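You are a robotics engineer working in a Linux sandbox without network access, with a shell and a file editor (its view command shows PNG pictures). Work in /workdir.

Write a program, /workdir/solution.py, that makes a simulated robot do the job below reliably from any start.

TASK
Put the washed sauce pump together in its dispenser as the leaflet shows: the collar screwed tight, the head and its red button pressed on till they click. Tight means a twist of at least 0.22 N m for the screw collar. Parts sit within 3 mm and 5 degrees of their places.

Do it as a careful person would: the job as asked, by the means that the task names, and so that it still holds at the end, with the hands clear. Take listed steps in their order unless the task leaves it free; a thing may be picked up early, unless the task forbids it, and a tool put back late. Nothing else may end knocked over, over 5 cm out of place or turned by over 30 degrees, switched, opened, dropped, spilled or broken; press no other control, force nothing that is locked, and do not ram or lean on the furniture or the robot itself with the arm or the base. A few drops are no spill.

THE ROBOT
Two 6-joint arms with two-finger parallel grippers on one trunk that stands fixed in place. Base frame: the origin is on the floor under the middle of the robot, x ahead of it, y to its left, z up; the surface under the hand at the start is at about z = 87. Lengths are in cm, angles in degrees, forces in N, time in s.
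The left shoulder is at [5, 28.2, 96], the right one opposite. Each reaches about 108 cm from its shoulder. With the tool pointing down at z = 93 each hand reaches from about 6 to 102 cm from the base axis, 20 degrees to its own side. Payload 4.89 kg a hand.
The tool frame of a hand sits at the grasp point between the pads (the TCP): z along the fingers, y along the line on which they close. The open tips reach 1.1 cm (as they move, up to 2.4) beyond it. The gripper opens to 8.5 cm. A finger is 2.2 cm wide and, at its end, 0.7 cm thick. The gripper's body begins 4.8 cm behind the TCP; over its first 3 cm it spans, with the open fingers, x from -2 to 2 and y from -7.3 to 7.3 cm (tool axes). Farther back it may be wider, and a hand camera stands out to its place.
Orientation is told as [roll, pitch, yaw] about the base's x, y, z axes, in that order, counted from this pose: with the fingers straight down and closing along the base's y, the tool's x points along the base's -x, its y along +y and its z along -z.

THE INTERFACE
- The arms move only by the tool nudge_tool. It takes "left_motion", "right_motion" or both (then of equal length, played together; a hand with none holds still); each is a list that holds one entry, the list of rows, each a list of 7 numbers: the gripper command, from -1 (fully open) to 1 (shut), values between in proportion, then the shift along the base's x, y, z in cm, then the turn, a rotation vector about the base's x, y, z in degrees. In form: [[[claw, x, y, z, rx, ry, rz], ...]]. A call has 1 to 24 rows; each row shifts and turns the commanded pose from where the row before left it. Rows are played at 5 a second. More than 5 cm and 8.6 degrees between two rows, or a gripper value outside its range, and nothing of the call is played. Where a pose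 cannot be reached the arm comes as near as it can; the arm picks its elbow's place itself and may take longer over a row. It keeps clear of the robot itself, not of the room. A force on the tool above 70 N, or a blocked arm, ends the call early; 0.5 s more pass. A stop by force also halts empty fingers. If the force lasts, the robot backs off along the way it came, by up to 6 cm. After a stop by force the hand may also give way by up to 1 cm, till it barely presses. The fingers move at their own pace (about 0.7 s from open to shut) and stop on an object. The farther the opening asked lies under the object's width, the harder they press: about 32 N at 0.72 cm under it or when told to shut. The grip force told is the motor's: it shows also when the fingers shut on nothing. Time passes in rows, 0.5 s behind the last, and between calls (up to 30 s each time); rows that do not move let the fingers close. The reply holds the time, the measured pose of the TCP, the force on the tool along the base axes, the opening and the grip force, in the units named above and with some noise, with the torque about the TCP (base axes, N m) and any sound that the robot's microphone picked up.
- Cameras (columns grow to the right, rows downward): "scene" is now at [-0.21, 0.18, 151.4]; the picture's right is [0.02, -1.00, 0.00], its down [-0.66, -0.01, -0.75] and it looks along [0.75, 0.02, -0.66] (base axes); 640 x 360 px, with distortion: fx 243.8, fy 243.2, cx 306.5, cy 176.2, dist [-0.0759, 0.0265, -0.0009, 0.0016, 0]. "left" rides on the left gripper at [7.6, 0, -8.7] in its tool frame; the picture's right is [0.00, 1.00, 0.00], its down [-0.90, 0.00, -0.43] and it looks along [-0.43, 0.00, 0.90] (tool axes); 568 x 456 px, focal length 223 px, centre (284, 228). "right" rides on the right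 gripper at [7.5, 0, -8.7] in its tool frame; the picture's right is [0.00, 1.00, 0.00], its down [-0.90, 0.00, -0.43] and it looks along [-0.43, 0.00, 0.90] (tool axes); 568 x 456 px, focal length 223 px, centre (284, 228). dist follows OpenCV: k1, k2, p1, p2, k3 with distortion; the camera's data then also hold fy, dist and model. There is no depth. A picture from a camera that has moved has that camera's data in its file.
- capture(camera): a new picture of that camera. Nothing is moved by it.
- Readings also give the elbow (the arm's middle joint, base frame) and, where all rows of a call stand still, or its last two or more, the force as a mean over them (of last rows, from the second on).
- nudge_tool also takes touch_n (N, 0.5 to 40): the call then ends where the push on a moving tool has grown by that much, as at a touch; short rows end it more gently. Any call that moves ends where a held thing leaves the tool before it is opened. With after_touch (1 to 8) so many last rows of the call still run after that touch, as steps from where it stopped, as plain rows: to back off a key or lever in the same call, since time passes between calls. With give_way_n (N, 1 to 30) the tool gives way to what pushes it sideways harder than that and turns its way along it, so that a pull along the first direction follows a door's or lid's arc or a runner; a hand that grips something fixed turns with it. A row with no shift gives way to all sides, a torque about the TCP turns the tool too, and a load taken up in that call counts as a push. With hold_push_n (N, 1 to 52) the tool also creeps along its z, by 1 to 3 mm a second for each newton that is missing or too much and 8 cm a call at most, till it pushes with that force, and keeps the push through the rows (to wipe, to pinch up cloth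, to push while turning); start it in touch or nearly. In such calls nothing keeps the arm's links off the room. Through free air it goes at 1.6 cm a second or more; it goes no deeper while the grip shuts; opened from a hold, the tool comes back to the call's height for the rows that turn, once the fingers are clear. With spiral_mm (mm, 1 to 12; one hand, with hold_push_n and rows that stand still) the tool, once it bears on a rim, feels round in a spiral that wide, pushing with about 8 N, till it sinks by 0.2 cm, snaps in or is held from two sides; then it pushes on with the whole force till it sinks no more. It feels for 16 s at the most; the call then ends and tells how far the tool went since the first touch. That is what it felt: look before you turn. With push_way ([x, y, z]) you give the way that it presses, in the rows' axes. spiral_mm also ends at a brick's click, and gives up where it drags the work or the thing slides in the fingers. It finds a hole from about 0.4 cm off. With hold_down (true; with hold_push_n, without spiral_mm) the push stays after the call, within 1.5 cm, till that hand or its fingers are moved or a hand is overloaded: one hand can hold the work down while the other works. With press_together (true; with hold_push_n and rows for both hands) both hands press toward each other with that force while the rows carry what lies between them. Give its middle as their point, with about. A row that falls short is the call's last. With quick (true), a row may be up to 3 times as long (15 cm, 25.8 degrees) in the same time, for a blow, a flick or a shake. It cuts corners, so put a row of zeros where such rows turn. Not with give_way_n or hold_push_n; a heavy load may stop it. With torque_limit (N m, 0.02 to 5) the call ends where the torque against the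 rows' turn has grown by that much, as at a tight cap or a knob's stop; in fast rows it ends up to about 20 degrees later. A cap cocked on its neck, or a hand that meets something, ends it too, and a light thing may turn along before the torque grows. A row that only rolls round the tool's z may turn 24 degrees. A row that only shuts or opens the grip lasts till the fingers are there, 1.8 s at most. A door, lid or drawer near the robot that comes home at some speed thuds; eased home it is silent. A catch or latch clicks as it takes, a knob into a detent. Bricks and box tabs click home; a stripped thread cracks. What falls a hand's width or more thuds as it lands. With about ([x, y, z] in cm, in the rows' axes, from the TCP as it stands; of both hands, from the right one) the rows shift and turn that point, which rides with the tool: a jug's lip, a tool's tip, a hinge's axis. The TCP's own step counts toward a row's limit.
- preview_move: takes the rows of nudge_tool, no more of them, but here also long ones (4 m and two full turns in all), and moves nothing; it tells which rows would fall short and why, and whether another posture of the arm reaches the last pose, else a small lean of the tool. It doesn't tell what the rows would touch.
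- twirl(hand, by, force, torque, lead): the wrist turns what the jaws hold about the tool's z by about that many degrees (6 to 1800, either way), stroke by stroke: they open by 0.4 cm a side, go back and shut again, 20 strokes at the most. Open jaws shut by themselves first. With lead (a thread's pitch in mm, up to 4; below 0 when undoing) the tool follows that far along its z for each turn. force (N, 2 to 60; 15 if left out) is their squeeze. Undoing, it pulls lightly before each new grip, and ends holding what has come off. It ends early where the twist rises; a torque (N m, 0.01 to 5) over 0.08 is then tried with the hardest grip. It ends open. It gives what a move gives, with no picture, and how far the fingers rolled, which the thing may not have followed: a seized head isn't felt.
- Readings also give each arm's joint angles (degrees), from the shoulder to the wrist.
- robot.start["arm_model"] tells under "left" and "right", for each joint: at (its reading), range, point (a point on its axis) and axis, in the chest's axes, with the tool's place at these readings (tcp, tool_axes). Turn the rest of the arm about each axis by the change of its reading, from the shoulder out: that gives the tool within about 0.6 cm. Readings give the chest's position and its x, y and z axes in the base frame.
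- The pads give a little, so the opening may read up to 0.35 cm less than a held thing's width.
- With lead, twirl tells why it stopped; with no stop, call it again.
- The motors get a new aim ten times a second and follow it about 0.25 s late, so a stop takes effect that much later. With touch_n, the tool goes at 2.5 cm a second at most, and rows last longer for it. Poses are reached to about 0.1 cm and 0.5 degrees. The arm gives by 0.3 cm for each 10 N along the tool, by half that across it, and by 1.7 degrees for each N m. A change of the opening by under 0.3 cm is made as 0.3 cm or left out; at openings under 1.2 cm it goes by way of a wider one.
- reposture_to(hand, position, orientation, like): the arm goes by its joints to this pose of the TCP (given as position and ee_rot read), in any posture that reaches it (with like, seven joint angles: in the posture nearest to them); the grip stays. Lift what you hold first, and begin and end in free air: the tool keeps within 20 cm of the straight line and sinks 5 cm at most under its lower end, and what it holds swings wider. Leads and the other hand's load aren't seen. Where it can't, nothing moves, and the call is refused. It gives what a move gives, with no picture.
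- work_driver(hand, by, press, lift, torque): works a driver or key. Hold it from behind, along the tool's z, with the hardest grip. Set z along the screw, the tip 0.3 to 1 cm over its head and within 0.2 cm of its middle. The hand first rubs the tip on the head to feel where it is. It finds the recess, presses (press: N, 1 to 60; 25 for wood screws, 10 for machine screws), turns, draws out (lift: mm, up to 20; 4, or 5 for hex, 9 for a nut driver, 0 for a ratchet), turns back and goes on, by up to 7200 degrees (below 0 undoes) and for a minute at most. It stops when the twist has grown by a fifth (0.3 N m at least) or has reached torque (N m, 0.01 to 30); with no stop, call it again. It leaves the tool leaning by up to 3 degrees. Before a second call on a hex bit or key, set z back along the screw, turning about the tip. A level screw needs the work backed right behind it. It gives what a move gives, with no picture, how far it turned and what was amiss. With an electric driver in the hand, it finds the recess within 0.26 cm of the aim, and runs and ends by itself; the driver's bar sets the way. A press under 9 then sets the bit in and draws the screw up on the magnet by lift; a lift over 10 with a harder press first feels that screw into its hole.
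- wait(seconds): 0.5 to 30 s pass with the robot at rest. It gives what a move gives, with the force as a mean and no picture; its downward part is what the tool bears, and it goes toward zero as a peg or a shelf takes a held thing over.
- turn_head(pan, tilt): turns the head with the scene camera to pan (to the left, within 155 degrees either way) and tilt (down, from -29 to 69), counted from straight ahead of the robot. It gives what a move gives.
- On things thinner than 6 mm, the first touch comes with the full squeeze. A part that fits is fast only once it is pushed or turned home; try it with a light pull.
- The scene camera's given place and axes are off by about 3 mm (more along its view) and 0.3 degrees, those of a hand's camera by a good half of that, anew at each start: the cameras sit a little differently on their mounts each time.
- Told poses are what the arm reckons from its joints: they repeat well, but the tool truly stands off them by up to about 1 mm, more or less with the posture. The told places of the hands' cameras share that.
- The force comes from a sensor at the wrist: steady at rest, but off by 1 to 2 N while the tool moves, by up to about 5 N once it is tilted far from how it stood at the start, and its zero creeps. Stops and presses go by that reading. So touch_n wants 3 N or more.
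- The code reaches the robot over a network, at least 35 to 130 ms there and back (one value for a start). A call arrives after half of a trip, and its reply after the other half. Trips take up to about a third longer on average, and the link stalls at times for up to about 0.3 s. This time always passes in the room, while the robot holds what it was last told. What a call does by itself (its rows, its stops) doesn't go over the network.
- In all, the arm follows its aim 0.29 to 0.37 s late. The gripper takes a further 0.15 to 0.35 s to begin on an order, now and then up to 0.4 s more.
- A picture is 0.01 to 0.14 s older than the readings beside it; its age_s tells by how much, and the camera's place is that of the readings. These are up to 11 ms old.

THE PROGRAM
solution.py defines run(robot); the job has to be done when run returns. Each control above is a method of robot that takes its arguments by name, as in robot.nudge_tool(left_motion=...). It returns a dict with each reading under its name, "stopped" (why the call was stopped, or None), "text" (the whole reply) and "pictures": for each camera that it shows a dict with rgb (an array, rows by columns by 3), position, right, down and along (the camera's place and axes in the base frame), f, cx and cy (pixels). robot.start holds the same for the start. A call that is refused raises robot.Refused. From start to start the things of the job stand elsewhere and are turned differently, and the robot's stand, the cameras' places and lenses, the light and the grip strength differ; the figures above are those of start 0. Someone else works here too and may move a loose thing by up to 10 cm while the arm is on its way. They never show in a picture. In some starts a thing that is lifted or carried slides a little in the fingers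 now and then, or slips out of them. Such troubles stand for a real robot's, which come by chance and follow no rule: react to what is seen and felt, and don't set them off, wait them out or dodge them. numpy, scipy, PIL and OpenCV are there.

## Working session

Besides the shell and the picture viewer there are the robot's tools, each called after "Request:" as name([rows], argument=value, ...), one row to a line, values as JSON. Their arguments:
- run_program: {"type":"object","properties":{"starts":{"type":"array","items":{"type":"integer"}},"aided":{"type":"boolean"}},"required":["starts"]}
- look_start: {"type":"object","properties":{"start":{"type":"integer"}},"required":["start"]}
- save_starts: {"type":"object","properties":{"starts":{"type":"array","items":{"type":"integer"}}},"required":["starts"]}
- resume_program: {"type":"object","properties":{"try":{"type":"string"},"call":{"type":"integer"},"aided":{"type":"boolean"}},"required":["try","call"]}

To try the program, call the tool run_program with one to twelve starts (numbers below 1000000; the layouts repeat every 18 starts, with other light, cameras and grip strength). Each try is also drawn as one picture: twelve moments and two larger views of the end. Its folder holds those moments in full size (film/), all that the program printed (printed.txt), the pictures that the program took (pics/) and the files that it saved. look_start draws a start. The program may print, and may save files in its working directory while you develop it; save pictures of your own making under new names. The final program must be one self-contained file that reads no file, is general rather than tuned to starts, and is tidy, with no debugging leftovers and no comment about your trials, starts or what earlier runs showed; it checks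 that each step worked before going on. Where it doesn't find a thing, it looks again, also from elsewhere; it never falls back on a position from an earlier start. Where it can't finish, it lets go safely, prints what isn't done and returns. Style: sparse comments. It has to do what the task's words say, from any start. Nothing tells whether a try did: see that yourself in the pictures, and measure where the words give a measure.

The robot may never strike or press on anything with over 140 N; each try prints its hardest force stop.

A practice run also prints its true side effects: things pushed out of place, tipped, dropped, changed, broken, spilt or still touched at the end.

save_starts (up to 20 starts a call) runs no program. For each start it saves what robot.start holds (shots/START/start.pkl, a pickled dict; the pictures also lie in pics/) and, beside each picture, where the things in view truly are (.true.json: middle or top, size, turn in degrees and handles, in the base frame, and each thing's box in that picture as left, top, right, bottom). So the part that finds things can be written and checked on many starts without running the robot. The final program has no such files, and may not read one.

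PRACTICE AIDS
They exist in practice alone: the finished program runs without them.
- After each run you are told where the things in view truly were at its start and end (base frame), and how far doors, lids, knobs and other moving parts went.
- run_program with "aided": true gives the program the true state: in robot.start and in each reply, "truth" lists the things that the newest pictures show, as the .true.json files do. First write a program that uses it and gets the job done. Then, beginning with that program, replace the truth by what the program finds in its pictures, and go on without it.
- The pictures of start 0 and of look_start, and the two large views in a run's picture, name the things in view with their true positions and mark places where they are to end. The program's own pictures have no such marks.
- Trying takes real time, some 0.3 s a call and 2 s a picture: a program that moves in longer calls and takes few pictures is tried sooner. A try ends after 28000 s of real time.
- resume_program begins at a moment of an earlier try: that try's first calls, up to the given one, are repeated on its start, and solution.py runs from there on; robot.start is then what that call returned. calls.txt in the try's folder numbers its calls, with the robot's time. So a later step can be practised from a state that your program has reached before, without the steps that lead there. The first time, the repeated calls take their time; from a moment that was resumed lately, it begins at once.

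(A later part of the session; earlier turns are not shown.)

View /workdir/v/a.png

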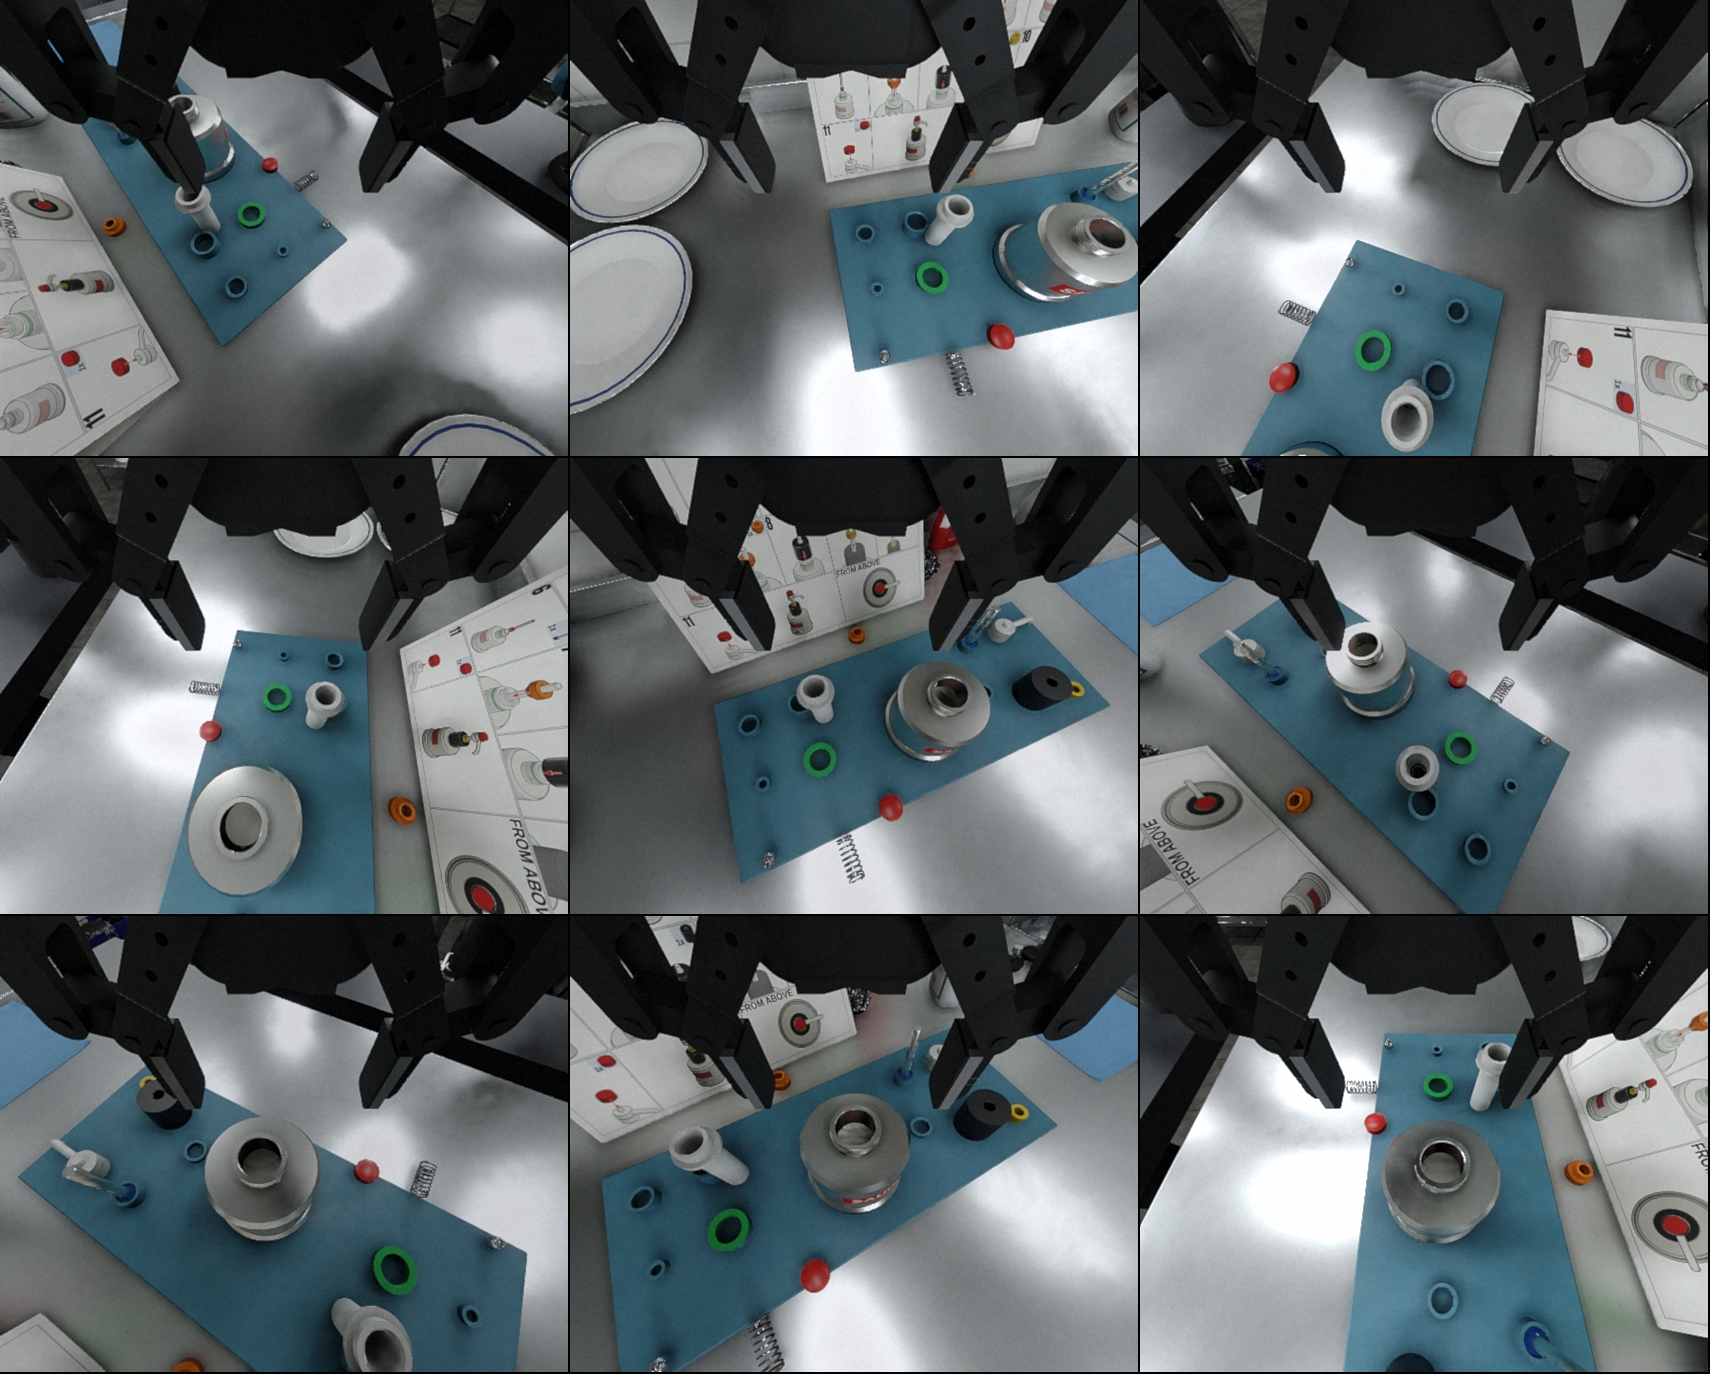

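Request:
run_program(starts=[0,1,2,7,11,12,13,14,15,17], aided=true)

```text
start 0: the program ran to its end; ended at 289 s after 127 calls; force stops 0; side effects: none; picture: runs/015_start0/film.png
truly, at the start (base frame, cm): neck gasket middle [66.5, 20.5, 88.7], turned -90.0 degrees; pump barrel middle [75.9, 5.9, 92.7], turned 170.0 degrees; valve ball middle [55.6, 25.8, 87.8], turned 91.0 degrees; return spring middle [83.3, 18.2, 88.0], turned 93.0 degrees; pump plunger middle [75.0, -9.5, 92.5], turned -90.0 degrees; guide bush middle [83.4, 4.6, 87.9], turned 83.0 degrees; portion ring middle [71.1, -29.7, 87.6], turned -162.0 degrees; screw collar middle [64.9, -12.1, 90.1], turned 171.0 degrees; pump head middle [82.2, -15.4, 88.8], turned 86.0 degrees; push button middle [57.3, 15.7, 88.5], turned -125.0 degrees; sanitiser spray trigger middle [86.8, -28.7, 109.5], turned to -0.0 degrees (shut 0.0, open 20.0); sauce dispenser middle [66.0, 4.5, 93.4], turned -90.0 degrees; dish cloth middle [71.0, -49.5, 87.1], its own corners [[59.1, -37.7, 87.4], [59.1, -61.4, 87.2], [82.9, -61.4, 87.1], [82.9, -37.6, 87.3]], 100% lying open; sanitiser spray middle [90.0, -30.5, 100.5], turned -30.0 degrees; sauce pump parts board middle [69.0, 4.5, 88.6], turned -90.0 degrees
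truly, at the end (base frame, cm): neck gasket middle [66.5, 20.5, 88.7], turned -90.0 degrees; pump barrel middle [75.9, 5.9, 92.7], turned 170.0 degrees; valve ball middle [55.6, 25.8, 87.8], turned 91.0 degrees; return spring middle [83.3, 18.2, 88.0], turned 93.0 degrees; pump plunger middle [75.0, -9.5, 92.5], turned -90.0 degrees; guide bush middle [83.4, 4.6, 87.9], turned 83.0 degrees; portion ring middle [71.1, -29.7, 87.6], turned -162.0 degrees; screw collar middle [64.9, -12.1, 90.1], turned 171.0 degrees; pump head middle [82.2, -15.4, 88.8], turned 86.0 degrees; push button middle [57.3, 15.7, 88.5], turned -125.0 degrees
truly, parts that move: sanitiser spray trigger turns from 0 (shut) to 20 (open) degrees: -0 at the start, -0 to -0 on the way, -0 at the end; detergent pump head slides from 0 (shut) to 18 (open) mm: -0 at the start, -0 to -0 on the way, -0 at the end
no route [np.float64(83.4), np.float64(4.6), np.float64(93.3)] 50
57 shots

start 1: the program ran to its end; ended at 284 s after 130 calls; force stops 0; side effects: none; picture: runs/015_start1/film.png
truly, at the start (base frame, cm): neck gasket middle [56.5, 15.5, 88.7], turned -90.0 degrees; pump barrel middle [65.0, 15.5, 92.7], turned -90.0 degrees; valve ball middle [50.3, 14.0, 88.6], turned -154.0 degrees; return spring middle [73.4, 22.9, 88.0], turned 90.0 degrees; pump plunger middle [65.0, -14.5, 92.5], turned -90.0 degrees; guide bush middle [70.4, -9.9, 88.7], turned -169.0 degrees; portion ring middle [74.5, -27.1, 87.6], turned -102.0 degrees; screw collar middle [56.5, -19.3, 90.1], turned -90.0 degrees; pump head middle [65.0, -23.7, 89.7], turned -90.0 degrees; push button middle [46.3, 1.6, 88.2], turned 103.0 degrees; sanitiser spray trigger middle [76.8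, -33.7, 109.5], turned to -0.0 degrees (shut 0.0, open 20.0); sanitiser spray middle [80.0, -35.5, 100.5], turned -30.0 degrees; dish cloth middle [61.0, -54.5, 87.1], its own corners [[49.1, -42.7, 87.4], [49.1, -66.4, 87.2], [73.0, -66.4, 87.1], [73.0, -42.6, 87.3]], 100% lying open; sauce dispenser middle [56.0, -0.5, 93.4], turned -90.0 degrees; sauce pump parts board middle [59.0, -0.5, 88.6], turned -90.0 degrees; sink plug middle [81.0, -55.5, 88.8], turned -180.0 degrees
truly, at the end (base frame, cm): neck gasket middle [56.5, 15.5, 88.7], turned -90.0 degrees; pump barrel middle [65.0, 15.5, 92.7], turned -90.0 degrees; valve ball middle [50.3, 14.0, 88.6], turned -154.0 degrees; return spring middle [73.4, 22.9, 88.0], turned 90.0 degrees; pump plunger middle [65.0, -14.5, 92.5], turned -90.0 degrees; guide bush middle [70.4, -9.9, 88.7], turned -169.0 degrees; portion ring middle [74.5, -27.1, 87.6], turned -102.0 degrees; screw collar middle [56.5, -19.3, 90.1], turned -90.0 degrees; pump head middle [65.0, -23.7, 89.7], turned -90.0 degrees; push button middle [39.3, 7.3, 87.7], turned 96.0 degrees; dish cloth middle [61.0, -54.5, 87.1], its own corners [[49.1, -42.7, 87.4], [49.1, -66.4, 87.2], [73.0, -66.4, 87.1], [73.0, -42.6, 87.3]], 100% lying open; dinner plate middle [61.0, 60.5, 88.2], turned -180.0 degrees; sanitiser spray trigger middle [76.8, -33.7, 109.5], turned to -0.0 degrees (shut 0.0, open 20.0)
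truly, parts that move: sanitiser spray trigger turns from 0 (shut) to 20 (open) degrees: -0 at the start, -0 to -0 on the way, -0 at the end; detergent pump head slides from 0 (shut) to 18 (open) mm: -0 at the start, -0 to -0 on the way, -0 at the end
odd stopped in row 18 (right hand): the arm was blocked (hand on something outside); the commanded pose is now the measured one [-11.28   2.68  -0.88] 5.079470185033827 0.01, 96.01]
chest axes: [[1.0, 0.0001, 0.0], [-0.0001, 1.0, 0.0], [0.0, 0.0, 1.0]]
head pan, tilt: [0.3, 46.5]
hardest press of base, trunk or arm so far: 61 N
stops so far: 1
stopped in row 18 (right hand): the arm was blocked (hand on something outside); the commanded pose is now the measured one
odd stopped in row 5 (right hand): the arm was blocked (hand on something outside); the commanded pose is now the measured one [-11.37   2.54  -0.83] 5.079470185033827 -0.01, 96.01]
chest axes: [[1.0, 0.0001, 0.0], [-0.0001, 1.0, 0.0], [0.0, 0.0, 1.0]]
head pan, tilt: [0.3, 46.5]
hardest press of base, trunk or arm so far: 61 N
stops so far: 2
stopped in row 5 (right hand): the arm was blocked (hand on something outside); the commanded pose is now the measured one
odd stopped in row 6 (right hand): the arm was blocked (hand on something outside); the commanded pose is now the measured one [-11.3    2.37  -0.9 ] 5.079470185033827 96.01]
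chest axes: [[1.0, 0.0001, -0.0001], [-0.0001, 1.0, 0.0], [0.0001, 0.0, 1.0]]
head pan, tilt: [0.3, 46.5]
hardest press of base, trunk or arm so far: 69 N
stops so far: 3
stopped in row 6 (right hand): the arm was blocked (hand on something outside); the commanded pose is now the measured one
odd stopped in row 4 (right hand): the arm was blocked; the commanded pose is now the measured one [-11.18   2.18   2.96] 5.388031873195871  up to 43 N
chest position: [-0.0, -0.01, 96.01]
chest axes: [[1.0, 0.0, 0.0], [0.0, 1.0, 0.0], [0.0, 0.0, 1.0]]
head pan, tilt: [0.3, 46.5]
hardest press of base, trunk or arm so far: 69 N
stops so far: 4
stopped in row 4 (right hand): the arm was blocked; the commanded pose is now the measured one
58 shots

start 2: the program ran to its end; ended at 274 s after 130 calls; force stops 0; side effects: none; picture: runs/015_start2/film.png
truly, at the start (base frame, cm): neck gasket middle [56.5, 5.5, 88.7], turned -90.0 degrees; pump barrel middle [65.0, 5.5, 92.7], turned -90.0 degrees; valve ball middle [69.7, 15.5, 88.6], turned -134.0 degrees; return spring middle [51.8, 14.0, 90.0], turned -130.0 degrees; pump plunger middle [65.0, -24.5, 92.5], turned -90.0 degrees; guide bush middle [68.5, -13.3, 88.7], turned 129.0 degrees; portion ring middle [72.4, -37.0, 87.6], turned 149.0 degrees; screw collar middle [58.1, -27.6, 90.1], turned -13.0 degrees; pump head middle [65.0, -33.7, 89.7], turned -90.0 degrees; push button middle [71.5, 0.3, 88.3], turned -21.0 degrees; sauce dispenser middle [56.0, -10.5, 93.4], turned -90.0 degrees; sanitiser spray trigger middle [76.8, -43.7, 109.5], turned to -0.0 degrees (shut 0.0, open 20.0); striped glass cloth middle [86.6, 29.8, 120.9], its own corners [[96.2, 33.3, 118.6], [91.8, 19.4, 119.2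], [91.7, 20.2, 121.6], [73.7, 40.9, 122.2]], 25% lying open; sauce pump parts board middle [59.0, -10.5, 88.6], turned -90.0 degrees; sauce pump leaflet middle [86.4, 0.9, 100.3], turned -94.0 degrees
truly, at the end (base frame, cm): neck gasket middle [56.5, 5.5, 88.7], turned -90.0 degrees; pump barrel middle [65.0, 5.5, 92.7], turned -90.0 degrees; valve ball middle [69.7, 15.5, 88.6], turned -134.0 degrees; return spring middle [51.8, 14.0, 90.0], turned -130.0 degrees; pump plunger middle [65.0, -24.5, 92.5], turned -90.0 degrees; guide bush middle [68.5, -13.3, 88.7], turned 129.0 degrees; portion ring middle [72.4, -37.0, 87.6], turned 149.0 degrees; screw collar middle [58.1, -27.6, 90.1], turned -13.0 degrees; pump head middle [65.0, -33.7, 89.7], turned -90.0 degrees; push button middle [71.5, 0.3, 88.3], turned -21.0 degrees; sanitiser spray trigger middle [76.8, -43.7, 109.5], turned to -0.0 degrees (shut 0.0, open 20.0); sanitiser spray middle [80.0, -45.5, 100.5], turned -30.0 degrees; detergent pump head middle [92.5, -27.5, 134.3], slid to -0.0 (shut 0.0, open 1.8); steel scourer middle [85.0, -27.5, 89.1]; sauce dispenser middle [56.0, -10.5, 93.4], turned -90.0 degrees; washing-up liquid middle [93.0, -37.5, 98.2], turned -90.0 degrees
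truly, parts that move: sanitiser spray trigger turns from 0 (shut) to 20 (open) degrees: -0 at the start, -0 to -0 on the way, -0 at the end; detergent pump head slides from 0 (shut) to 18 (open) mm: -0 at the start, -0 to -0 on the way, -0 at the end
odd stopped in row 14 (right hand): the arm was blocked (hand on something outside); the commanded pose is now the measured one [-6.31  5.2  -0.24] 7.838771451843357 ing, up to 39 N
chest position: [-0.01, -0.02, 95.99]
chest axes: [[1.0, -0.0001, 0.0001], [0.0001, 1.0, 0.0], [-0.0001, 0.0, 1.0]]
head pan, tilt: [-4.9, 44.7]
stops so far: 1
stopped in row 14 (right hand): the arm was blocked (hand on something outside); the commanded pose is now the measured one
odd stopped in row 2 (right hand): the arm was blocked (hand on something outside); the commanded pose is now the measured one [-6.16  5.2  -0.2 ] 7.838771451843357 leant on something, up to 47 N
chest position: [-0.01, -0.01, 95.99]
chest axes: [[1.0, 0.0, 0.0], [0.0, 1.0, 0.0], [0.0, 0.0, 1.0]]
head pan, tilt: [-4.9, 44.7]
stops so far: 2
stopped in row 2 (right hand): the arm was blocked (hand on something outside); the commanded pose is now the measured one
odd stopped in row 3 (right hand): the arm was blocked; the commanded pose is now the measured one [-5.81  5.09 -0.31] 7.838771451843357 est position: [-0.01, 0.0, 95.99]
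chest axes: [[1.0, 0.0, 0.0001], [0.0, 1.0, -0.0002], [-0.0001, 0.0002, 1.0]]
head pan, tilt: [-4.9, 44.7]
hardest press of base, trunk or arm so far: 39 N
stops so far: 3
stopped in row 3 (right hand): the arm was blocked; the commanded pose is now the measured one
odd stopped in row 2 (right hand): the arm was blocked (hand on something outside); the commanded pose is now the measured one [-5.94  5.26  0.28] 8.15932276502889 0.01, -0.01, 95.99]
chest axes: [[1.0, 0.0, 0.0], [0.0, 1.0, 0.0], [0.0, 0.0, 1.0]]
head pan, tilt: [-4.9, 44.7]
hardest press of base, trunk or arm so far: 39 N
stops so far: 4
stopped in row 2 (right hand): the arm was blocked (hand on something outside); the commanded pose is now the measured one
odd stopped in row 3 (right hand): the arm was blocked; the commanded pose is now the measured one [27.01 15.55 -2.14] 27.910500671275997 29 N
chest position: [-0.01, 0.0, 95.99]
chest axes: [[1.0, 0.0, 0.0], [0.0, 1.0, -0.0001], [0.0, 0.0001, 1.0]]
head pan, tilt: [-4.9, 44.7]
hardest press of base, trunk or arm so far: 39 N
stops so far: 5
stopped in row 3 (right hand): the arm was blocked; the commanded pose is now the measured one
58 shots

start 7: the program ran to its end; ended at 272 s after 126 calls; force stops 0; side effects: none; picture: runs/015_start7/film.png
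truly, at the start (base frame, cm): neck gasket middle [56.5, 5.5, 88.7], turned -90.0 degrees; pump barrel middle [63.2, 2.8, 92.7], turned 105.0 degrees; valve ball middle [57.4, 16.6, 88.6], turned -31.0 degrees; return spring middle [48.9, 2.5, 90.0], turned -112.0 degrees; pump plunger middle [65.0, -24.5, 92.5], turned -90.0 degrees; guide bush middle [69.5, -5.1, 88.7], turned -18.0 degrees; portion ring middle [71.5, -36.5, 88.2], turned 13.0 degrees; screw collar middle [74.8, -29.2, 89.3], turned -168.0 degrees; pump head middle [49.4, -22.7, 89.3], turned 103.0 degrees; push button middle [46.5, -5.2, 88.3], turned 62.0 degrees; sanitiser spray trigger middle [76.8, -43.7, 109.5], turned to -0.0 degrees (shut 0.0, open 20.0); sauce dispenser middle [56.0, -10.5, 93.4], turned -90.0 degrees; sanitiser spray middle [80.0, -45.5, 100.5], turned -30.0 degrees; sauce pump parts board middle [59.0, -10.5, 88.6], turned -90.0 degrees; dish cloth middle [61.0, -64.5, 87.1], its own corners [[49.1, -52.7, 87.4], [49.1, -76.4, 87.2], [73.0, -76.4, 87.1], [73.0, -52.6, 87.3]], 100% lying open
truly, at the end (base frame, cm): neck gasket middle [56.5, 5.5, 88.7], turned -90.0 degrees; pump barrel middle [63.2, 2.8, 92.7], turned 105.0 degrees; valve ball middle [57.4, 16.6, 88.6], turned -31.0 degrees; return spring middle [48.9, 2.5, 90.0], turned -112.0 degrees; pump plunger middle [65.0, -24.5, 92.5], turned -90.0 degrees; guide bush middle [69.5, -5.1, 88.7], turned -18.0 degrees; portion ring middle [71.5, -36.5, 88.2], turned 13.0 degrees; screw collar middle [74.8, -29.2, 89.3], turned -168.0 degrees; pump head middle [49.4, -22.7, 89.3], turned 103.0 degrees; push button middle [46.5, -5.2, 88.3], turned 62.0 degrees; sanitiser spray trigger middle [76.8, -43.7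, 109.5], turned to -0.0 degrees (shut 0.0, open 20.0); sanitiser spray middle [80.0, -45.5, 100.5], turned -30.0 degrees; washing-up liquid middle [93.0, -37.5, 98.2], turned -90.0 degrees; steel scourer middle [85.0, -27.5, 89.1]; dinner plate middle [61.0, 50.5, 88.2], turned -180.0 degrees; sauce dispenser middle [56.0, -10.5, 93.4], turned -90.0 degrees
truly, parts that move: sanitiser spray trigger turns from 0 (shut) to 20 (open) degrees: -0 at the start, -0 to -0 on the way, -0 at the end
1
stopped in row 7 (right hand): the arm was blocked (forearm on something outside); the commanded pose is now the measured one
odd stopped in row 5 (right hand): the arm was blocked (forearm on something outside); the commanded pose is now the measured one [ 0.09  0.05 -0.8 ] 5.278851134353559 0]
chest axes: [[1.0, 0.0001, 0.0], [-0.0001, 1.0, 0.0003], [0.0, -0.0003, 1.0]]
head pan, tilt: [-9.0, 45.4]
hardest press of base, trunk or arm so far: 77 N
stops so far: 2
stopped in row 5 (right hand): the arm was blocked (forearm on something outside); the commanded pose is now the measured one
odd stopped in row 4 (right hand): the arm was blocked (hand on something outside); the commanded pose is now the measured one [21.35872675 -4.53891419 18.67166667] 22.620672775023678 hest axes: [[1.0, -0.0001, 0.0005], [0.0001, 1.0, 0.0001], [-0.0005, -0.0001, 1.0]]
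head pan, tilt: [-9.0, 45.4]
hardest press of base, trunk or arm so far: 77 N
stops so far: 3
stopped in row 4 (right hand): the arm was blocked (hand on something outside); the commanded pose is now the measured one
odd stopped in row 24 (right hand): the arm was blocked (hand on something outside); the commanded pose is now the measured one [-7.98        4.22       -0.97974345] 8.477607775297244 0.01, -0.0, 96.01]
chest axes: [[1.0, 0.0, 0.0], [0.0, 1.0, 0.0], [0.0, 0.0, 1.0]]
head pan, tilt: [-9.0, 45.4]
hardest press of base, trunk or arm so far: 77 N
stops so far: 4
stopped in row 24 (right hand): the arm was blocked (hand on something outside); the commanded pose is now the measured one
odd stopped in row 16 (right hand): the arm was blocked (hand on something outside); the commanded pose is now the measured one [-0.08        0.11       -0.66974345] 8.477607775297244 0.02, 96.0]
chest axes: [[1.0, 0.0001, 0.0], [-0.0001, 1.0, 0.0], [0.0, 0.0, 1.0]]
head pan, tilt: [-9.0, 45.4]
hardest press of base, trunk or arm so far: 77 N
stops so far: 5
stopped in row 16 (right hand): the arm was blocked (hand on something outside); the commanded pose is now the measured one
odd stopped in row 3 (right hand): the arm was blocked; the commanded pose is now the measured one [32.67 11.41 -2.37] 27.936402026118657 est position: [0.05, -0.03, 96.0]
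chest axes: [[1.0, 0.0, -0.0003], [0.0, 1.0, 0.0001], [0.0003, -0.0001, 1.0]]
head pan, tilt: [-9.0, 45.4]
hardest press of base, trunk or arm so far: 77 N
stops so far: 6
stopped in row 3 (right hand): the arm was blocked; the commanded pose is now the measured one
58 shots

start 11: the program ran to its end; ended at 279 s after 125 calls; force stops 0; side effects: none; picture: runs/015_start11/film.png
truly, at the start (base frame, cm): neck gasket middle [61.5, 15.5, 88.7], turned -90.0 degrees; pump barrel middle [68.3, 12.5, 92.7], turned -32.0 degrees; valve ball middle [59.7, 30.7, 87.8], turned -53.0 degrees; return spring middle [55.8, 17.9, 90.0], turned -143.0 degrees; pump plunger middle [70.0, -14.5, 92.5], turned -90.0 degrees; guide bush middle [79.6, -17.1, 87.9], turned 10.0 degrees; portion ring middle [70.6, -34.0, 87.6], turned -32.0 degrees; screw collar middle [61.5, -19.3, 90.1], turned -90.0 degrees; pump head middle [74.9, -23.2, 89.2], turned -4.0 degrees; push button middle [54.1, 8.4, 88.5], turned 14.0 degrees; sanitiser spray middle [85.0, -35.5, 100.5], turned -30.0 degrees; sauce dispenser middle [61.0, -0.5, 93.4], turned -90.0 degrees; dish cloth middle [66.0, -54.5, 87.1], its own corners [[54.1, -42.7, 87.4], [54.1, -66.4, 87.2], [77.9, -66.4, 87.1], [77.9, -42.6, 87.3]], 100% lying open; sauce pump parts board middle [64.0, -0.5, 88.6], turned -90.0 degrees; steel scourer middle [90.0, -17.5, 89.1]; detergent pump head middle [97.5, -17.5, 134.3], slid to -0.0 (shut 0.0, open 1.8)
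truly, at the end (base frame, cm): neck gasket middle [61.5, 15.5, 88.7], turned -90.0 degrees; pump barrel middle [68.3, 12.5, 92.7], turned -32.0 degrees; return spring middle [55.8, 17.9, 90.0], turned -143.0 degrees; pump plunger middle [70.0, -14.5, 92.5], turned -90.0 degrees; guide bush middle [79.6, -17.1, 87.9], turned 10.0 degrees; portion ring middle [70.6, -34.0, 87.6], turned -32.0 degrees; screw collar middle [61.5, -19.3, 90.1], turned -90.0 degrees; pump head middle [74.9, -23.2, 89.2], turned -4.0 degrees; push button middle [54.1, 8.4, 88.5], turned 14.0 degrees; dish cloth middle [66.0, -54.5, 87.1], its own corners [[54.1, -42.7, 87.4], [54.1, -66.4, 87.2], [77.9, -66.4, 87.1], [77.9, -42.6, 87.3]], 100% lying open; dinner plate middle [66.0, 60.5, 88.2], turned 180.0 degrees
truly, parts that move: detergent pump head slides from 0 (shut) to 18 (open) mm: -0 at the start, -0 to -0 on the way, -0 at the end; sanitiser spray trigger turns from 0 (shut) to 20 (open) degrees: -0 at the start, -0 to -0 on the way, -0 at the end
no route [np.float64(79.6), np.float64(-17.1), np.float64(97.8)] -100
odd stopped in row 17 (right hand): the arm was blocked (forearm on something outside); the commanded pose is now the measured one [-3.50558851 -0.91874724  0.32      ] 0.7599901548750125 9]
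chest axes: [[1.0, 0.0001, -0.0001], [-0.0001, 1.0, 0.0], [0.0001, 0.0, 1.0]]
head pan, tilt: [0.8, 43.7]
hardest press of base, trunk or arm so far: 37 N
stops so far: 1
stopped in row 17 (right hand): the arm was blocked (forearm on something outside); the commanded pose is now the measured one
odd stopped in row 12 (right hand): the arm was blocked (forearm on something outside); the commanded pose is now the measured one [-1.38838276 -0.08812087 -1.15      ] 1.290558154584673 9]
chest axes: [[1.0, 0.0001, -0.0001], [-0.0001, 1.0, 0.0], [0.0001, 0.0, 1.0]]
head pan, tilt: [0.8, 43.7]
hardest press of base, trunk or arm so far: 75 N
stops so far: 2
stopped in row 12 (right hand): the arm was blocked (forearm on something outside); the commanded pose is now the measured one
odd stopped in row 3 (right hand): the arm was blocked (forearm on something outside); the commanded pose is now the measured one [ 4.55 -3.7  11.91] 12.468626158944858 99]
chest axes: [[1.0, 0.0001, 0.0001], [-0.0001, 1.0, 0.0], [-0.0001, 0.0, 1.0]]
head pan, tilt: [0.8, 43.7]
hardest press of base, trunk or arm so far: 75 N
stops so far: 3
stopped in row 3 (right hand): the arm was blocked (forearm on something outside); the commanded pose is now the measured one
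57 shots

start 12: the program ran to its end; ended at 268 s after 121 calls; force stops 0; side effects: none; picture: runs/015_start12/film.png
truly, at the start (base frame, cm): neck gasket middle [56.5, 20.5, 88.7], turned -90.0 degrees; pump barrel middle [65.0, 20.5, 92.7], turned -90.0 degrees; valve ball middle [69.5, 26.0, 88.6], turned -163.0 degrees; return spring middle [62.3, 29.5, 90.0], turned -164.0 degrees; pump plunger middle [65.0, -9.5, 92.5], turned -90.0 degrees; guide bush middle [67.7, -4.5, 88.7], turned 23.0 degrees; portion ring middle [63.3, -29.7, 87.6], turned 45.0 degrees; screw collar middle [72.0, -12.1, 89.9], turned -173.0 degrees; pump head middle [47.1, -10.1, 89.3], turned 126.0 degrees; push button middle [66.7, 14.0, 88.5], turned -132.0 degrees; sauce dispenser middle [56.0, 4.5, 93.4], turned -90.0 degrees; sauce pump parts board middle [59.0, 4.5, 88.6], turned -90.0 degrees; sauce pump leaflet middle [84.7, 15.2, 100.3], turned -84.0 degrees; sanitiser spray trigger middle [76.8, -28.7, 109.5], turned to -0.0 degrees (shut 0.0, open 20.0); striped glass cloth middle [86.6, 44.8, 120.9], its own corners [[96.2, 48.3, 118.6], [91.8, 34.4, 119.2], [91.7, 35.2, 121.6], [73.7, 55.9, 122.2]], 25% lying open
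truly, at the end (base frame, cm): neck gasket middle [56.5, 20.5, 88.7], turned -90.0 degrees; pump barrel middle [65.0, 20.5, 92.7], turned -90.0 degrees; return spring middle [62.3, 29.5, 90.0], turned -164.0 degrees; pump plunger middle [65.0, -9.5, 92.5], turned -90.0 degrees; guide bush middle [67.7, -4.5, 88.7], turned 23.0 degrees; portion ring middle [63.3, -29.7, 87.6], turned 45.0 degrees; screw collar middle [72.0, -12.1, 89.9], turned -173.0 degrees; pump head middle [47.1, -10.1, 89.3], turned 126.0 degrees; push button middle [66.7, 14.0, 88.5], turned -132.0 degrees; dish cloth middle [61.0, -49.5, 87.1], its own corners [[49.1, -37.7, 87.4], [49.1, -61.4, 87.2], [73.0, -61.4, 87.1], [73.0, -37.6, 87.3]], 100% lying open; dinner plate middle [61.0, 65.5, 88.2], turned -180.0 degrees; sanitiser spray trigger middle [76.8, -28.7, 109.5], turned to -0.0 degrees (shut 0.0, open 20.0)
truly, parts that move: sanitiser spray trigger turns from 0 (shut) to 20 (open) degrees: -0 at the start, -0 to -0 on the way, -0 at the end; detergent pump head slides from 0 (shut) to 18 (open) mm: -0 at the start, -0 to -0 on the way, -0 at the end
no route [np.float64(72.0), np.float64(-12.1), np.float64(101.35041886135225)] 0
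no route [np.float64(72.0), np.float64(-12.1), np.float64(101.35041886135225)] 100
no route [np.float64(72.0), np.float64(-12.1), np.float64(96.85041886135225)] 50
no route [np.float64(48.64496584341532), np.float64(-12.226463054622343), np.float64(99.30833333333334)] -100
54 shots

start 13: the program ran to its end; ended at 289 s after 127 calls; force stops 0; side effects: none; picture: runs/015_start13/film.png
truly, at the start (base frame, cm): neck gasket middle [66.5, 25.5, 88.7], turned -90.0 degrees; pump barrel middle [75.0, 25.5, 92.7], turned -90.0 degrees; valve ball middle [84.7, 28.3, 87.8], turned 62.0 degrees; return spring middle [79.3, 36.1, 90.0], turned -47.0 degrees; pump plunger middle [75.0, -4.5, 92.5], turned -90.0 degrees; guide bush middle [80.0, -1.6, 88.7], turned -99.0 degrees; portion ring middle [74.6, -28.4, 87.6], turned -16.0 degrees; screw collar middle [66.8, -1.5, 90.1], turned -20.0 degrees; pump head middle [83.4, -12.6, 88.5], turned 75.0 degrees; push button middle [60.5, 19.5, 88.5], turned -90.0 degrees; sanitiser spray trigger middle [86.8, -23.7, 109.5], turned to -0.0 degrees (shut 0.0, open 20.0); sauce dispenser middle [66.0, 9.5, 93.4], turned -90.0 degrees; dish cloth middle [71.0, -44.5, 87.1], its own corners [[59.1, -32.7, 87.4], [59.1, -56.4, 87.2], [82.9, -56.4, 87.1], [82.9, -32.6, 87.3]], 100% lying open; sanitiser spray middle [90.0, -25.5, 100.5], turned -30.0 degrees; sauce pump parts board middle [69.0, 9.5, 88.6], turned -90.0 degrees
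truly, at the end (base frame, cm): neck gasket middle [66.5, 25.5, 88.7], turned -90.0 degrees; pump barrel middle [75.0, 25.5, 92.7], turned -90.0 degrees; valve ball middle [84.7, 28.3, 87.8], turned 62.0 degrees; return spring middle [79.3, 36.1, 90.0], turned -47.0 degrees; pump plunger middle [75.0, -4.5, 92.5], turned -90.0 degrees; guide bush middle [80.0, -1.6, 88.7], turned -99.0 degrees; portion ring middle [74.6, -28.4, 87.6], turned -16.0 degrees; screw collar middle [66.8, -1.5, 90.1], turned -20.0 degrees; pump head middle [83.4, -12.6, 88.5], turned 75.0 degrees; push button middle [60.5, 19.5, 88.5], turned -90.0 degrees
truly, parts that move: sanitiser spray trigger turns from 0 (shut) to 20 (open) degrees: -0 at the start, -0 to -0 on the way, -0 at the end; detergent pump head slides from 0 (shut) to 18 (open) mm: -0 at the start, -0 to -0 on the way, -0 at the end
58 shots

start 14: the program ran to its end; ended at 256 s after 125 calls; force stops 0; side effects: none; picture: runs/015_start14/film.png
truly, at the start (base frame, cm): neck gasket middle [56.5, 15.5, 88.7], turned -90.0 degrees; pump barrel middle [65.9, 3.1, 92.7], turned 83.0 degrees; valve ball middle [47.4, 19.8, 88.6], turned 163.0 degrees; return spring middle [61.4, 21.6, 90.0], turned -147.0 degrees; pump plunger middle [65.0, -14.5, 92.5], turned -90.0 degrees; guide bush middle [73.9, -7.2, 87.9], turned -15.0 degrees; portion ring middle [62.2, -34.2, 87.6], turned 139.0 degrees; screw collar middle [57.4, -17.7, 90.1], turned -173.0 degrees; pump head middle [75.3, -24.5, 88.8], turned 9.0 degrees; push button middle [53.8, 9.1, 88.5], turned 44.0 degrees; sanitiser spray trigger middle [76.8, -33.7, 109.5], turned to -0.0 degrees (shut 0.0, open 20.0); sauce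 dispenser middle [56.0, -0.5, 93.4], turned -90.0 degrees; sanitiser spray middle [80.0, -35.5, 100.5], turned -30.0 degrees; sauce pump parts board middle [59.0, -0.5, 88.6], turned -90.0 degrees; striped glass cloth middle [86.6, 39.8, 120.9], its own corners [[96.3, 43.2, 118.6], [91.8, 29.4, 119.2], [91.8, 30.2, 121.6], [73.7, 50.9, 122.2]], 25% lying open; dish cloth middle [61.0, -54.5, 87.1], its own corners [[49.1, -42.7, 87.4], [49.1, -66.4, 87.2], [72.9, -66.4, 87.1], [72.9, -42.6, 87.3]], 100% lying open
truly, at the end (base frame, cm): neck gasket middle [56.5, 15.5, 88.7], turned -90.0 degrees; pump barrel middle [65.9, 3.1, 92.7], turned 83.0 degrees; valve ball middle [47.4, 19.8, 88.6], turned 163.0 degrees; return spring middle [61.4, 21.6, 90.0], turned -147.0 degrees; pump plunger middle [65.0, -14.5, 92.5], turned -90.0 degrees; guide bush middle [73.9, -7.2, 87.9], turned -15.0 degrees; portion ring middle [62.2, -34.2, 87.6], turned 139.0 degrees; screw collar middle [57.4, -17.7, 90.1], turned -173.0 degrees; pump head middle [75.3, -24.5, 88.8], turned 9.0 degrees; push button middle [53.8, 9.1, 88.5], turned 44.0 degrees; dish cloth middle [61.0, -54.5, 87.1], its own corners [[49.1, -42.7, 87.4], [49.1, -66.4, 87.2], [72.9, -66.4, 87.1], [72.9, -42.6, 87.3]], 100% lying open; dinner plate middle [61.0, 60.5, 88.2], turned 180.0 degrees; sanitiser spray trigger middle [76.8, -33.7, 109.5], turned to -0.0 degrees (shut 0.0, open 20.0)
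truly, parts that move: sanitiser spray trigger turns from 0 (shut) to 20 (open) degrees: -0 at the start, -0 to -0 on the way, -0 at the end; detergent pump head slides from 0 (shut) to 18 (open) mm: -0 at the start, -0 to -0 on the way, -0 at the end
odd stopped in row 24 (right hand): the arm was blocked (hand on something outside); the commanded pose is now the measured one [-9.35390773  1.66118062  3.06208128] 6.254389669813719 n something, up to 19 N
chest position: [-0.0, -0.01, 95.99]
chest axes: [[1.0, 0.0, 0.0001], [0.0, 1.0, 0.0], [-0.0001, 0.0, 1.0]]
head pan, tilt: [-1.0, 45.2]
stops so far: 1
stopped in row 24 (right hand): the arm was blocked (hand on something outside); the commanded pose is now the measured one
odd stopped in row 2 (right hand): the arm was blocked (hand on something outside); the commanded pose is now the measured one [-10.21390773   2.25118062   2.84208128] 6.254389669813719 5.99]
chest axes: [[1.0, 0.0, -0.0001], [0.0, 1.0, 0.0001], [0.0001, -0.0001, 1.0]]
head pan, tilt: [-1.0, 45.2]
hardest press of base, trunk or arm so far: 43 N
stops so far: 2
stopped in row 2 (right hand): the arm was blocked (hand on something outside); the commanded pose is now the measured one
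odd stopped in row 5 (right hand): the arm was blocked; the commanded pose is now the measured one [-10.20390773   2.66118062   2.49208128] 6.254389669813719 up to 59 N
chest position: [0.01, -0.01, 95.99]
chest axes: [[1.0, 0.0, 0.0], [0.0, 1.0, 0.0], [0.0, 0.0, 1.0]]
head pan, tilt: [-1.0, 45.2]
hardest press of base, trunk or arm so far: 49 N
stops so far: 3
stopped in row 5 (right hand): the arm was blocked; the commanded pose is now the measured one
odd stopped in row 4 (right hand): the arm was blocked (hand on something outside); the commanded pose is now the measured one [-8.91390773  2.49118062  2.66208128] 6.56596753374528 5.99]
chest axes: [[1.0, 0.0, 0.0003], [0.0, 1.0, 0.0001], [-0.0003, -0.0001, 1.0]]
head pan, tilt: [-1.0, 45.2]
hardest press of base, trunk or arm so far: 71 N
stops so far: 4
stopped in row 4 (right hand): the arm was blocked (hand on something outside); the commanded pose is now the measured one
odd stopped in row 3 (right hand): the arm was blocked; the commanded pose is now the measured one [ 1.47 11.2  21.63] 28.191617599916206 7 N
chest position: [-0.0, -0.01, 95.99]
chest axes: [[1.0, 0.0, 0.0002], [0.0, 1.0, 0.0], [-0.0002, 0.0, 1.0]]
head pan, tilt: [-1.0, 45.2]
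hardest press of base, trunk or arm so far: 71 N
stops so far: 5
stopped in row 3 (right hand): the arm was blocked; the commanded pose is now the measured one
58 shots

start 15: the program ran to its end; ended at 292 s after 129 calls; force stops 0; side effects: none; picture: runs/015_start15/film.png
truly, at the start (base frame, cm): neck gasket middle [56.5, 15.5, 88.7], turned -90.0 degrees; pump barrel middle [65.0, 15.5, 92.7], turned -90.0 degrees; valve ball middle [69.7, 24.4, 88.6], turned 146.0 degrees; return spring middle [43.7, 16.0, 88.0], turned 90.0 degrees; pump plunger middle [65.0, -14.5, 92.5], turned -90.0 degrees; guide bush middle [54.6, -9.7, 88.7], turned -100.0 degrees; portion ring middle [67.8, -33.1, 87.6], turned -77.0 degrees; screw collar middle [56.5, -19.3, 90.1], turned -90.0 degrees; pump head middle [66.6, -23.8, 89.3], turned 23.0 degrees; push button middle [48.4, 9.8, 88.5], turned -107.0 degrees; sanitiser spray trigger middle [76.8, -33.7, 109.5], turned to -0.0 degrees (shut 0.0, open 20.0); sauce dispenser middle [56.0, -0.5, 93.4], turned -90.0 degrees; sauce pump parts board middle [59.0, -0.5, 88.6], turned -90.0 degrees; striped glass cloth middle [86.6, 39.8, 120.9], its own corners [[96.2, 43.3, 118.6], [91.8, 29.4, 119.2], [91.7, 30.2, 121.6], [73.7, 50.9, 122.2]], 25% lying open; sauce pump leaflet middle [85.3, 8.6, 100.3], turned -89.0 degrees; sanitiser spray middle [80.0, -35.5, 100.5], turned -30.0 degrees
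truly, at the end (base frame, cm): neck gasket middle [56.5, 15.5, 88.7], turned -90.0 degrees; pump barrel middle [65.0, 15.5, 92.7], turned -90.0 degrees; return spring middle [43.7, 16.0, 88.0], turned 90.0 degrees; pump plunger middle [65.0, -14.5, 92.5], turned -90.0 degrees; guide bush middle [49.4, -17.0, 88.7], turned -104.0 degrees; portion ring middle [67.8, -33.1, 87.6], turned -77.0 degrees; screw collar middle [56.5, -19.3, 90.1], turned -90.0 degrees; pump head middle [66.6, -23.8, 89.3], turned 23.0 degrees; push button middle [48.4, 9.8, 88.5], turned -107.0 degrees; dish cloth middle [61.0, -54.5, 87.1], its own corners [[49.1, -42.7, 87.4], [49.1, -66.4, 87.2], [73.0, -66.4, 87.1], [73.0, -42.6, 87.3]], 100% lying open; dinner plate middle [61.0, 60.5, 88.2], turned -180.0 degrees; sanitiser spray trigger middle [76.8, -33.7, 109.5], turned to -0.0 degrees (shut 0.0, open 20.0)
truly, parts that move: sanitiser spray trigger turns from 0 (shut) to 20 (open) degrees: -0 at the start, -0 to -0 on the way, -0 at the end
odd None [-0.28 -0.1  -0.04] 11.70882043777678 ht joints allow a turn about the tool's z of: [70.0, -270.0]
the right wrist leant on something, up to 46 N
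chest position: [-0.1, -0.02, 95.98]
chest axes: [[1.0, 0.0, 0.0013], [0.0, 1.0, 0.0002], [-0.0013, -0.0002, 1.0]]
head pan, tilt: [-8.3, 49.0]
hardest press of base, trunk or arm so far: 46 N
58 shots

start 17: the program ran to its end; ended at 273 s after 124 calls; force stops 0; side effects: none; picture: runs/015_start17/film.png
truly, at the start (base frame, cm): neck gasket middle [61.5, 15.5, 88.7], turned -90.0 degrees; pump barrel middle [69.9, 12.0, 92.7], turned -123.0 degrees; valve ball middle [68.9, 20.1, 88.6], turned 99.0 degrees; return spring middle [52.5, 26.7, 90.0], turned -121.0 degrees; pump plunger middle [70.0, -14.5, 92.5], turned -90.0 degrees; guide bush middle [61.5, -11.5, 88.8], turned -90.0 degrees; portion ring middle [70.3, -29.3, 88.4], turned -48.0 degrees; screw collar middle [71.9, -2.4, 90.1], turned -100.0 degrees; pump head middle [52.9, -15.8, 89.3], turned -87.0 degrees; push button middle [58.2, 9.6, 88.5], turned -174.0 degrees; sauce dispenser middle [61.0, -0.5, 93.4], turned -90.0 degrees; sauce pump parts board middle [64.0, -0.5, 88.6], turned -90.0 degrees; sauce pump leaflet middle [89.5, 8.6, 100.3], turned -87.0 degrees; sanitiser spray trigger middle [81.8, -33.7, 109.5], turned to -0.0 degrees (shut 0.0, open 20.0)
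truly, at the end (base frame, cm): neck gasket middle [61.5, 15.5, 88.7], turned -90.0 degrees; pump barrel middle [69.9, 12.0, 92.7], turned -123.0 degrees; valve ball middle [68.9, 20.1, 88.6], turned 99.0 degrees; return spring middle [52.5, 26.7, 90.0], turned -121.0 degrees; pump plunger middle [70.0, -14.5, 92.5], turned -90.0 degrees; guide bush middle [61.5, -11.5, 88.8], turned -90.0 degrees; portion ring middle [70.3, -29.3, 88.4], turned -48.0 degrees; screw collar middle [71.9, -2.4, 90.1], turned -100.0 degrees; pump head middle [52.9, -15.8, 89.3], turned -87.0 degrees; push button middle [58.2, 9.6, 88.5], turned -174.0 degrees; dish cloth middle [66.0, -54.5, 87.1], its own corners [[54.1, -42.7, 87.4], [54.1, -66.4, 87.2], [77.9, -66.4, 87.1], [77.9, -42.6, 87.3]], 100% lying open; dinner plate middle [66.0, 60.5, 88.2], turned 180.0 degrees
truly, parts that move: sanitiser spray trigger turns from 0 (shut) to 20 (open) degrees: -0 at the start, -0 to -0 on the way, -0 at the end; detergent pump head slides from 0 (shut) to 18 (open) mm: -0 at the start, -0 to -0 on the way, -0 at the end
no route [np.float64(52.5), np.float64(26.7), np.float64(100.8)] -100
no route [np.float64(52.5), np.float64(26.7), np.float64(100.8)] 0
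56 shots
```

```bash
cd /workdir; ls runs/015_start1/film | head -20; grep -n "leant\|blocked" runs/015_start*/calls.txt | head -5; python3 - <<'EOF'
import cv2,glob,numpy as np
ims=[cv2.imread(sorted(glob.glob('/workdir/runs/015_start1/film/*'))[k]) for k in (10,11)]+[cv2.imread('/workdir/shots/1/pics/000_scene.png'),cv2.imread('/workdir/shots/14/pics/000_scene.png')]
ims=[cv2.resize(i,(896,504),interpolation=cv2.INTER_CUBIC) for i in ims]
cv2.imwrite('/workdir/v/a.png',np.vstack([np.hstack(ims[:2]),np.hstack(ims[2:])]))
EOF
```

```text
00_0s.png
01_24s.png
02_41s.png
03_67s.png
04_89s.png
05_111s.png
06_127s.png
07_153s.png
08_184s.png
09_219s.png
10_246s.png
11_284s.png
```

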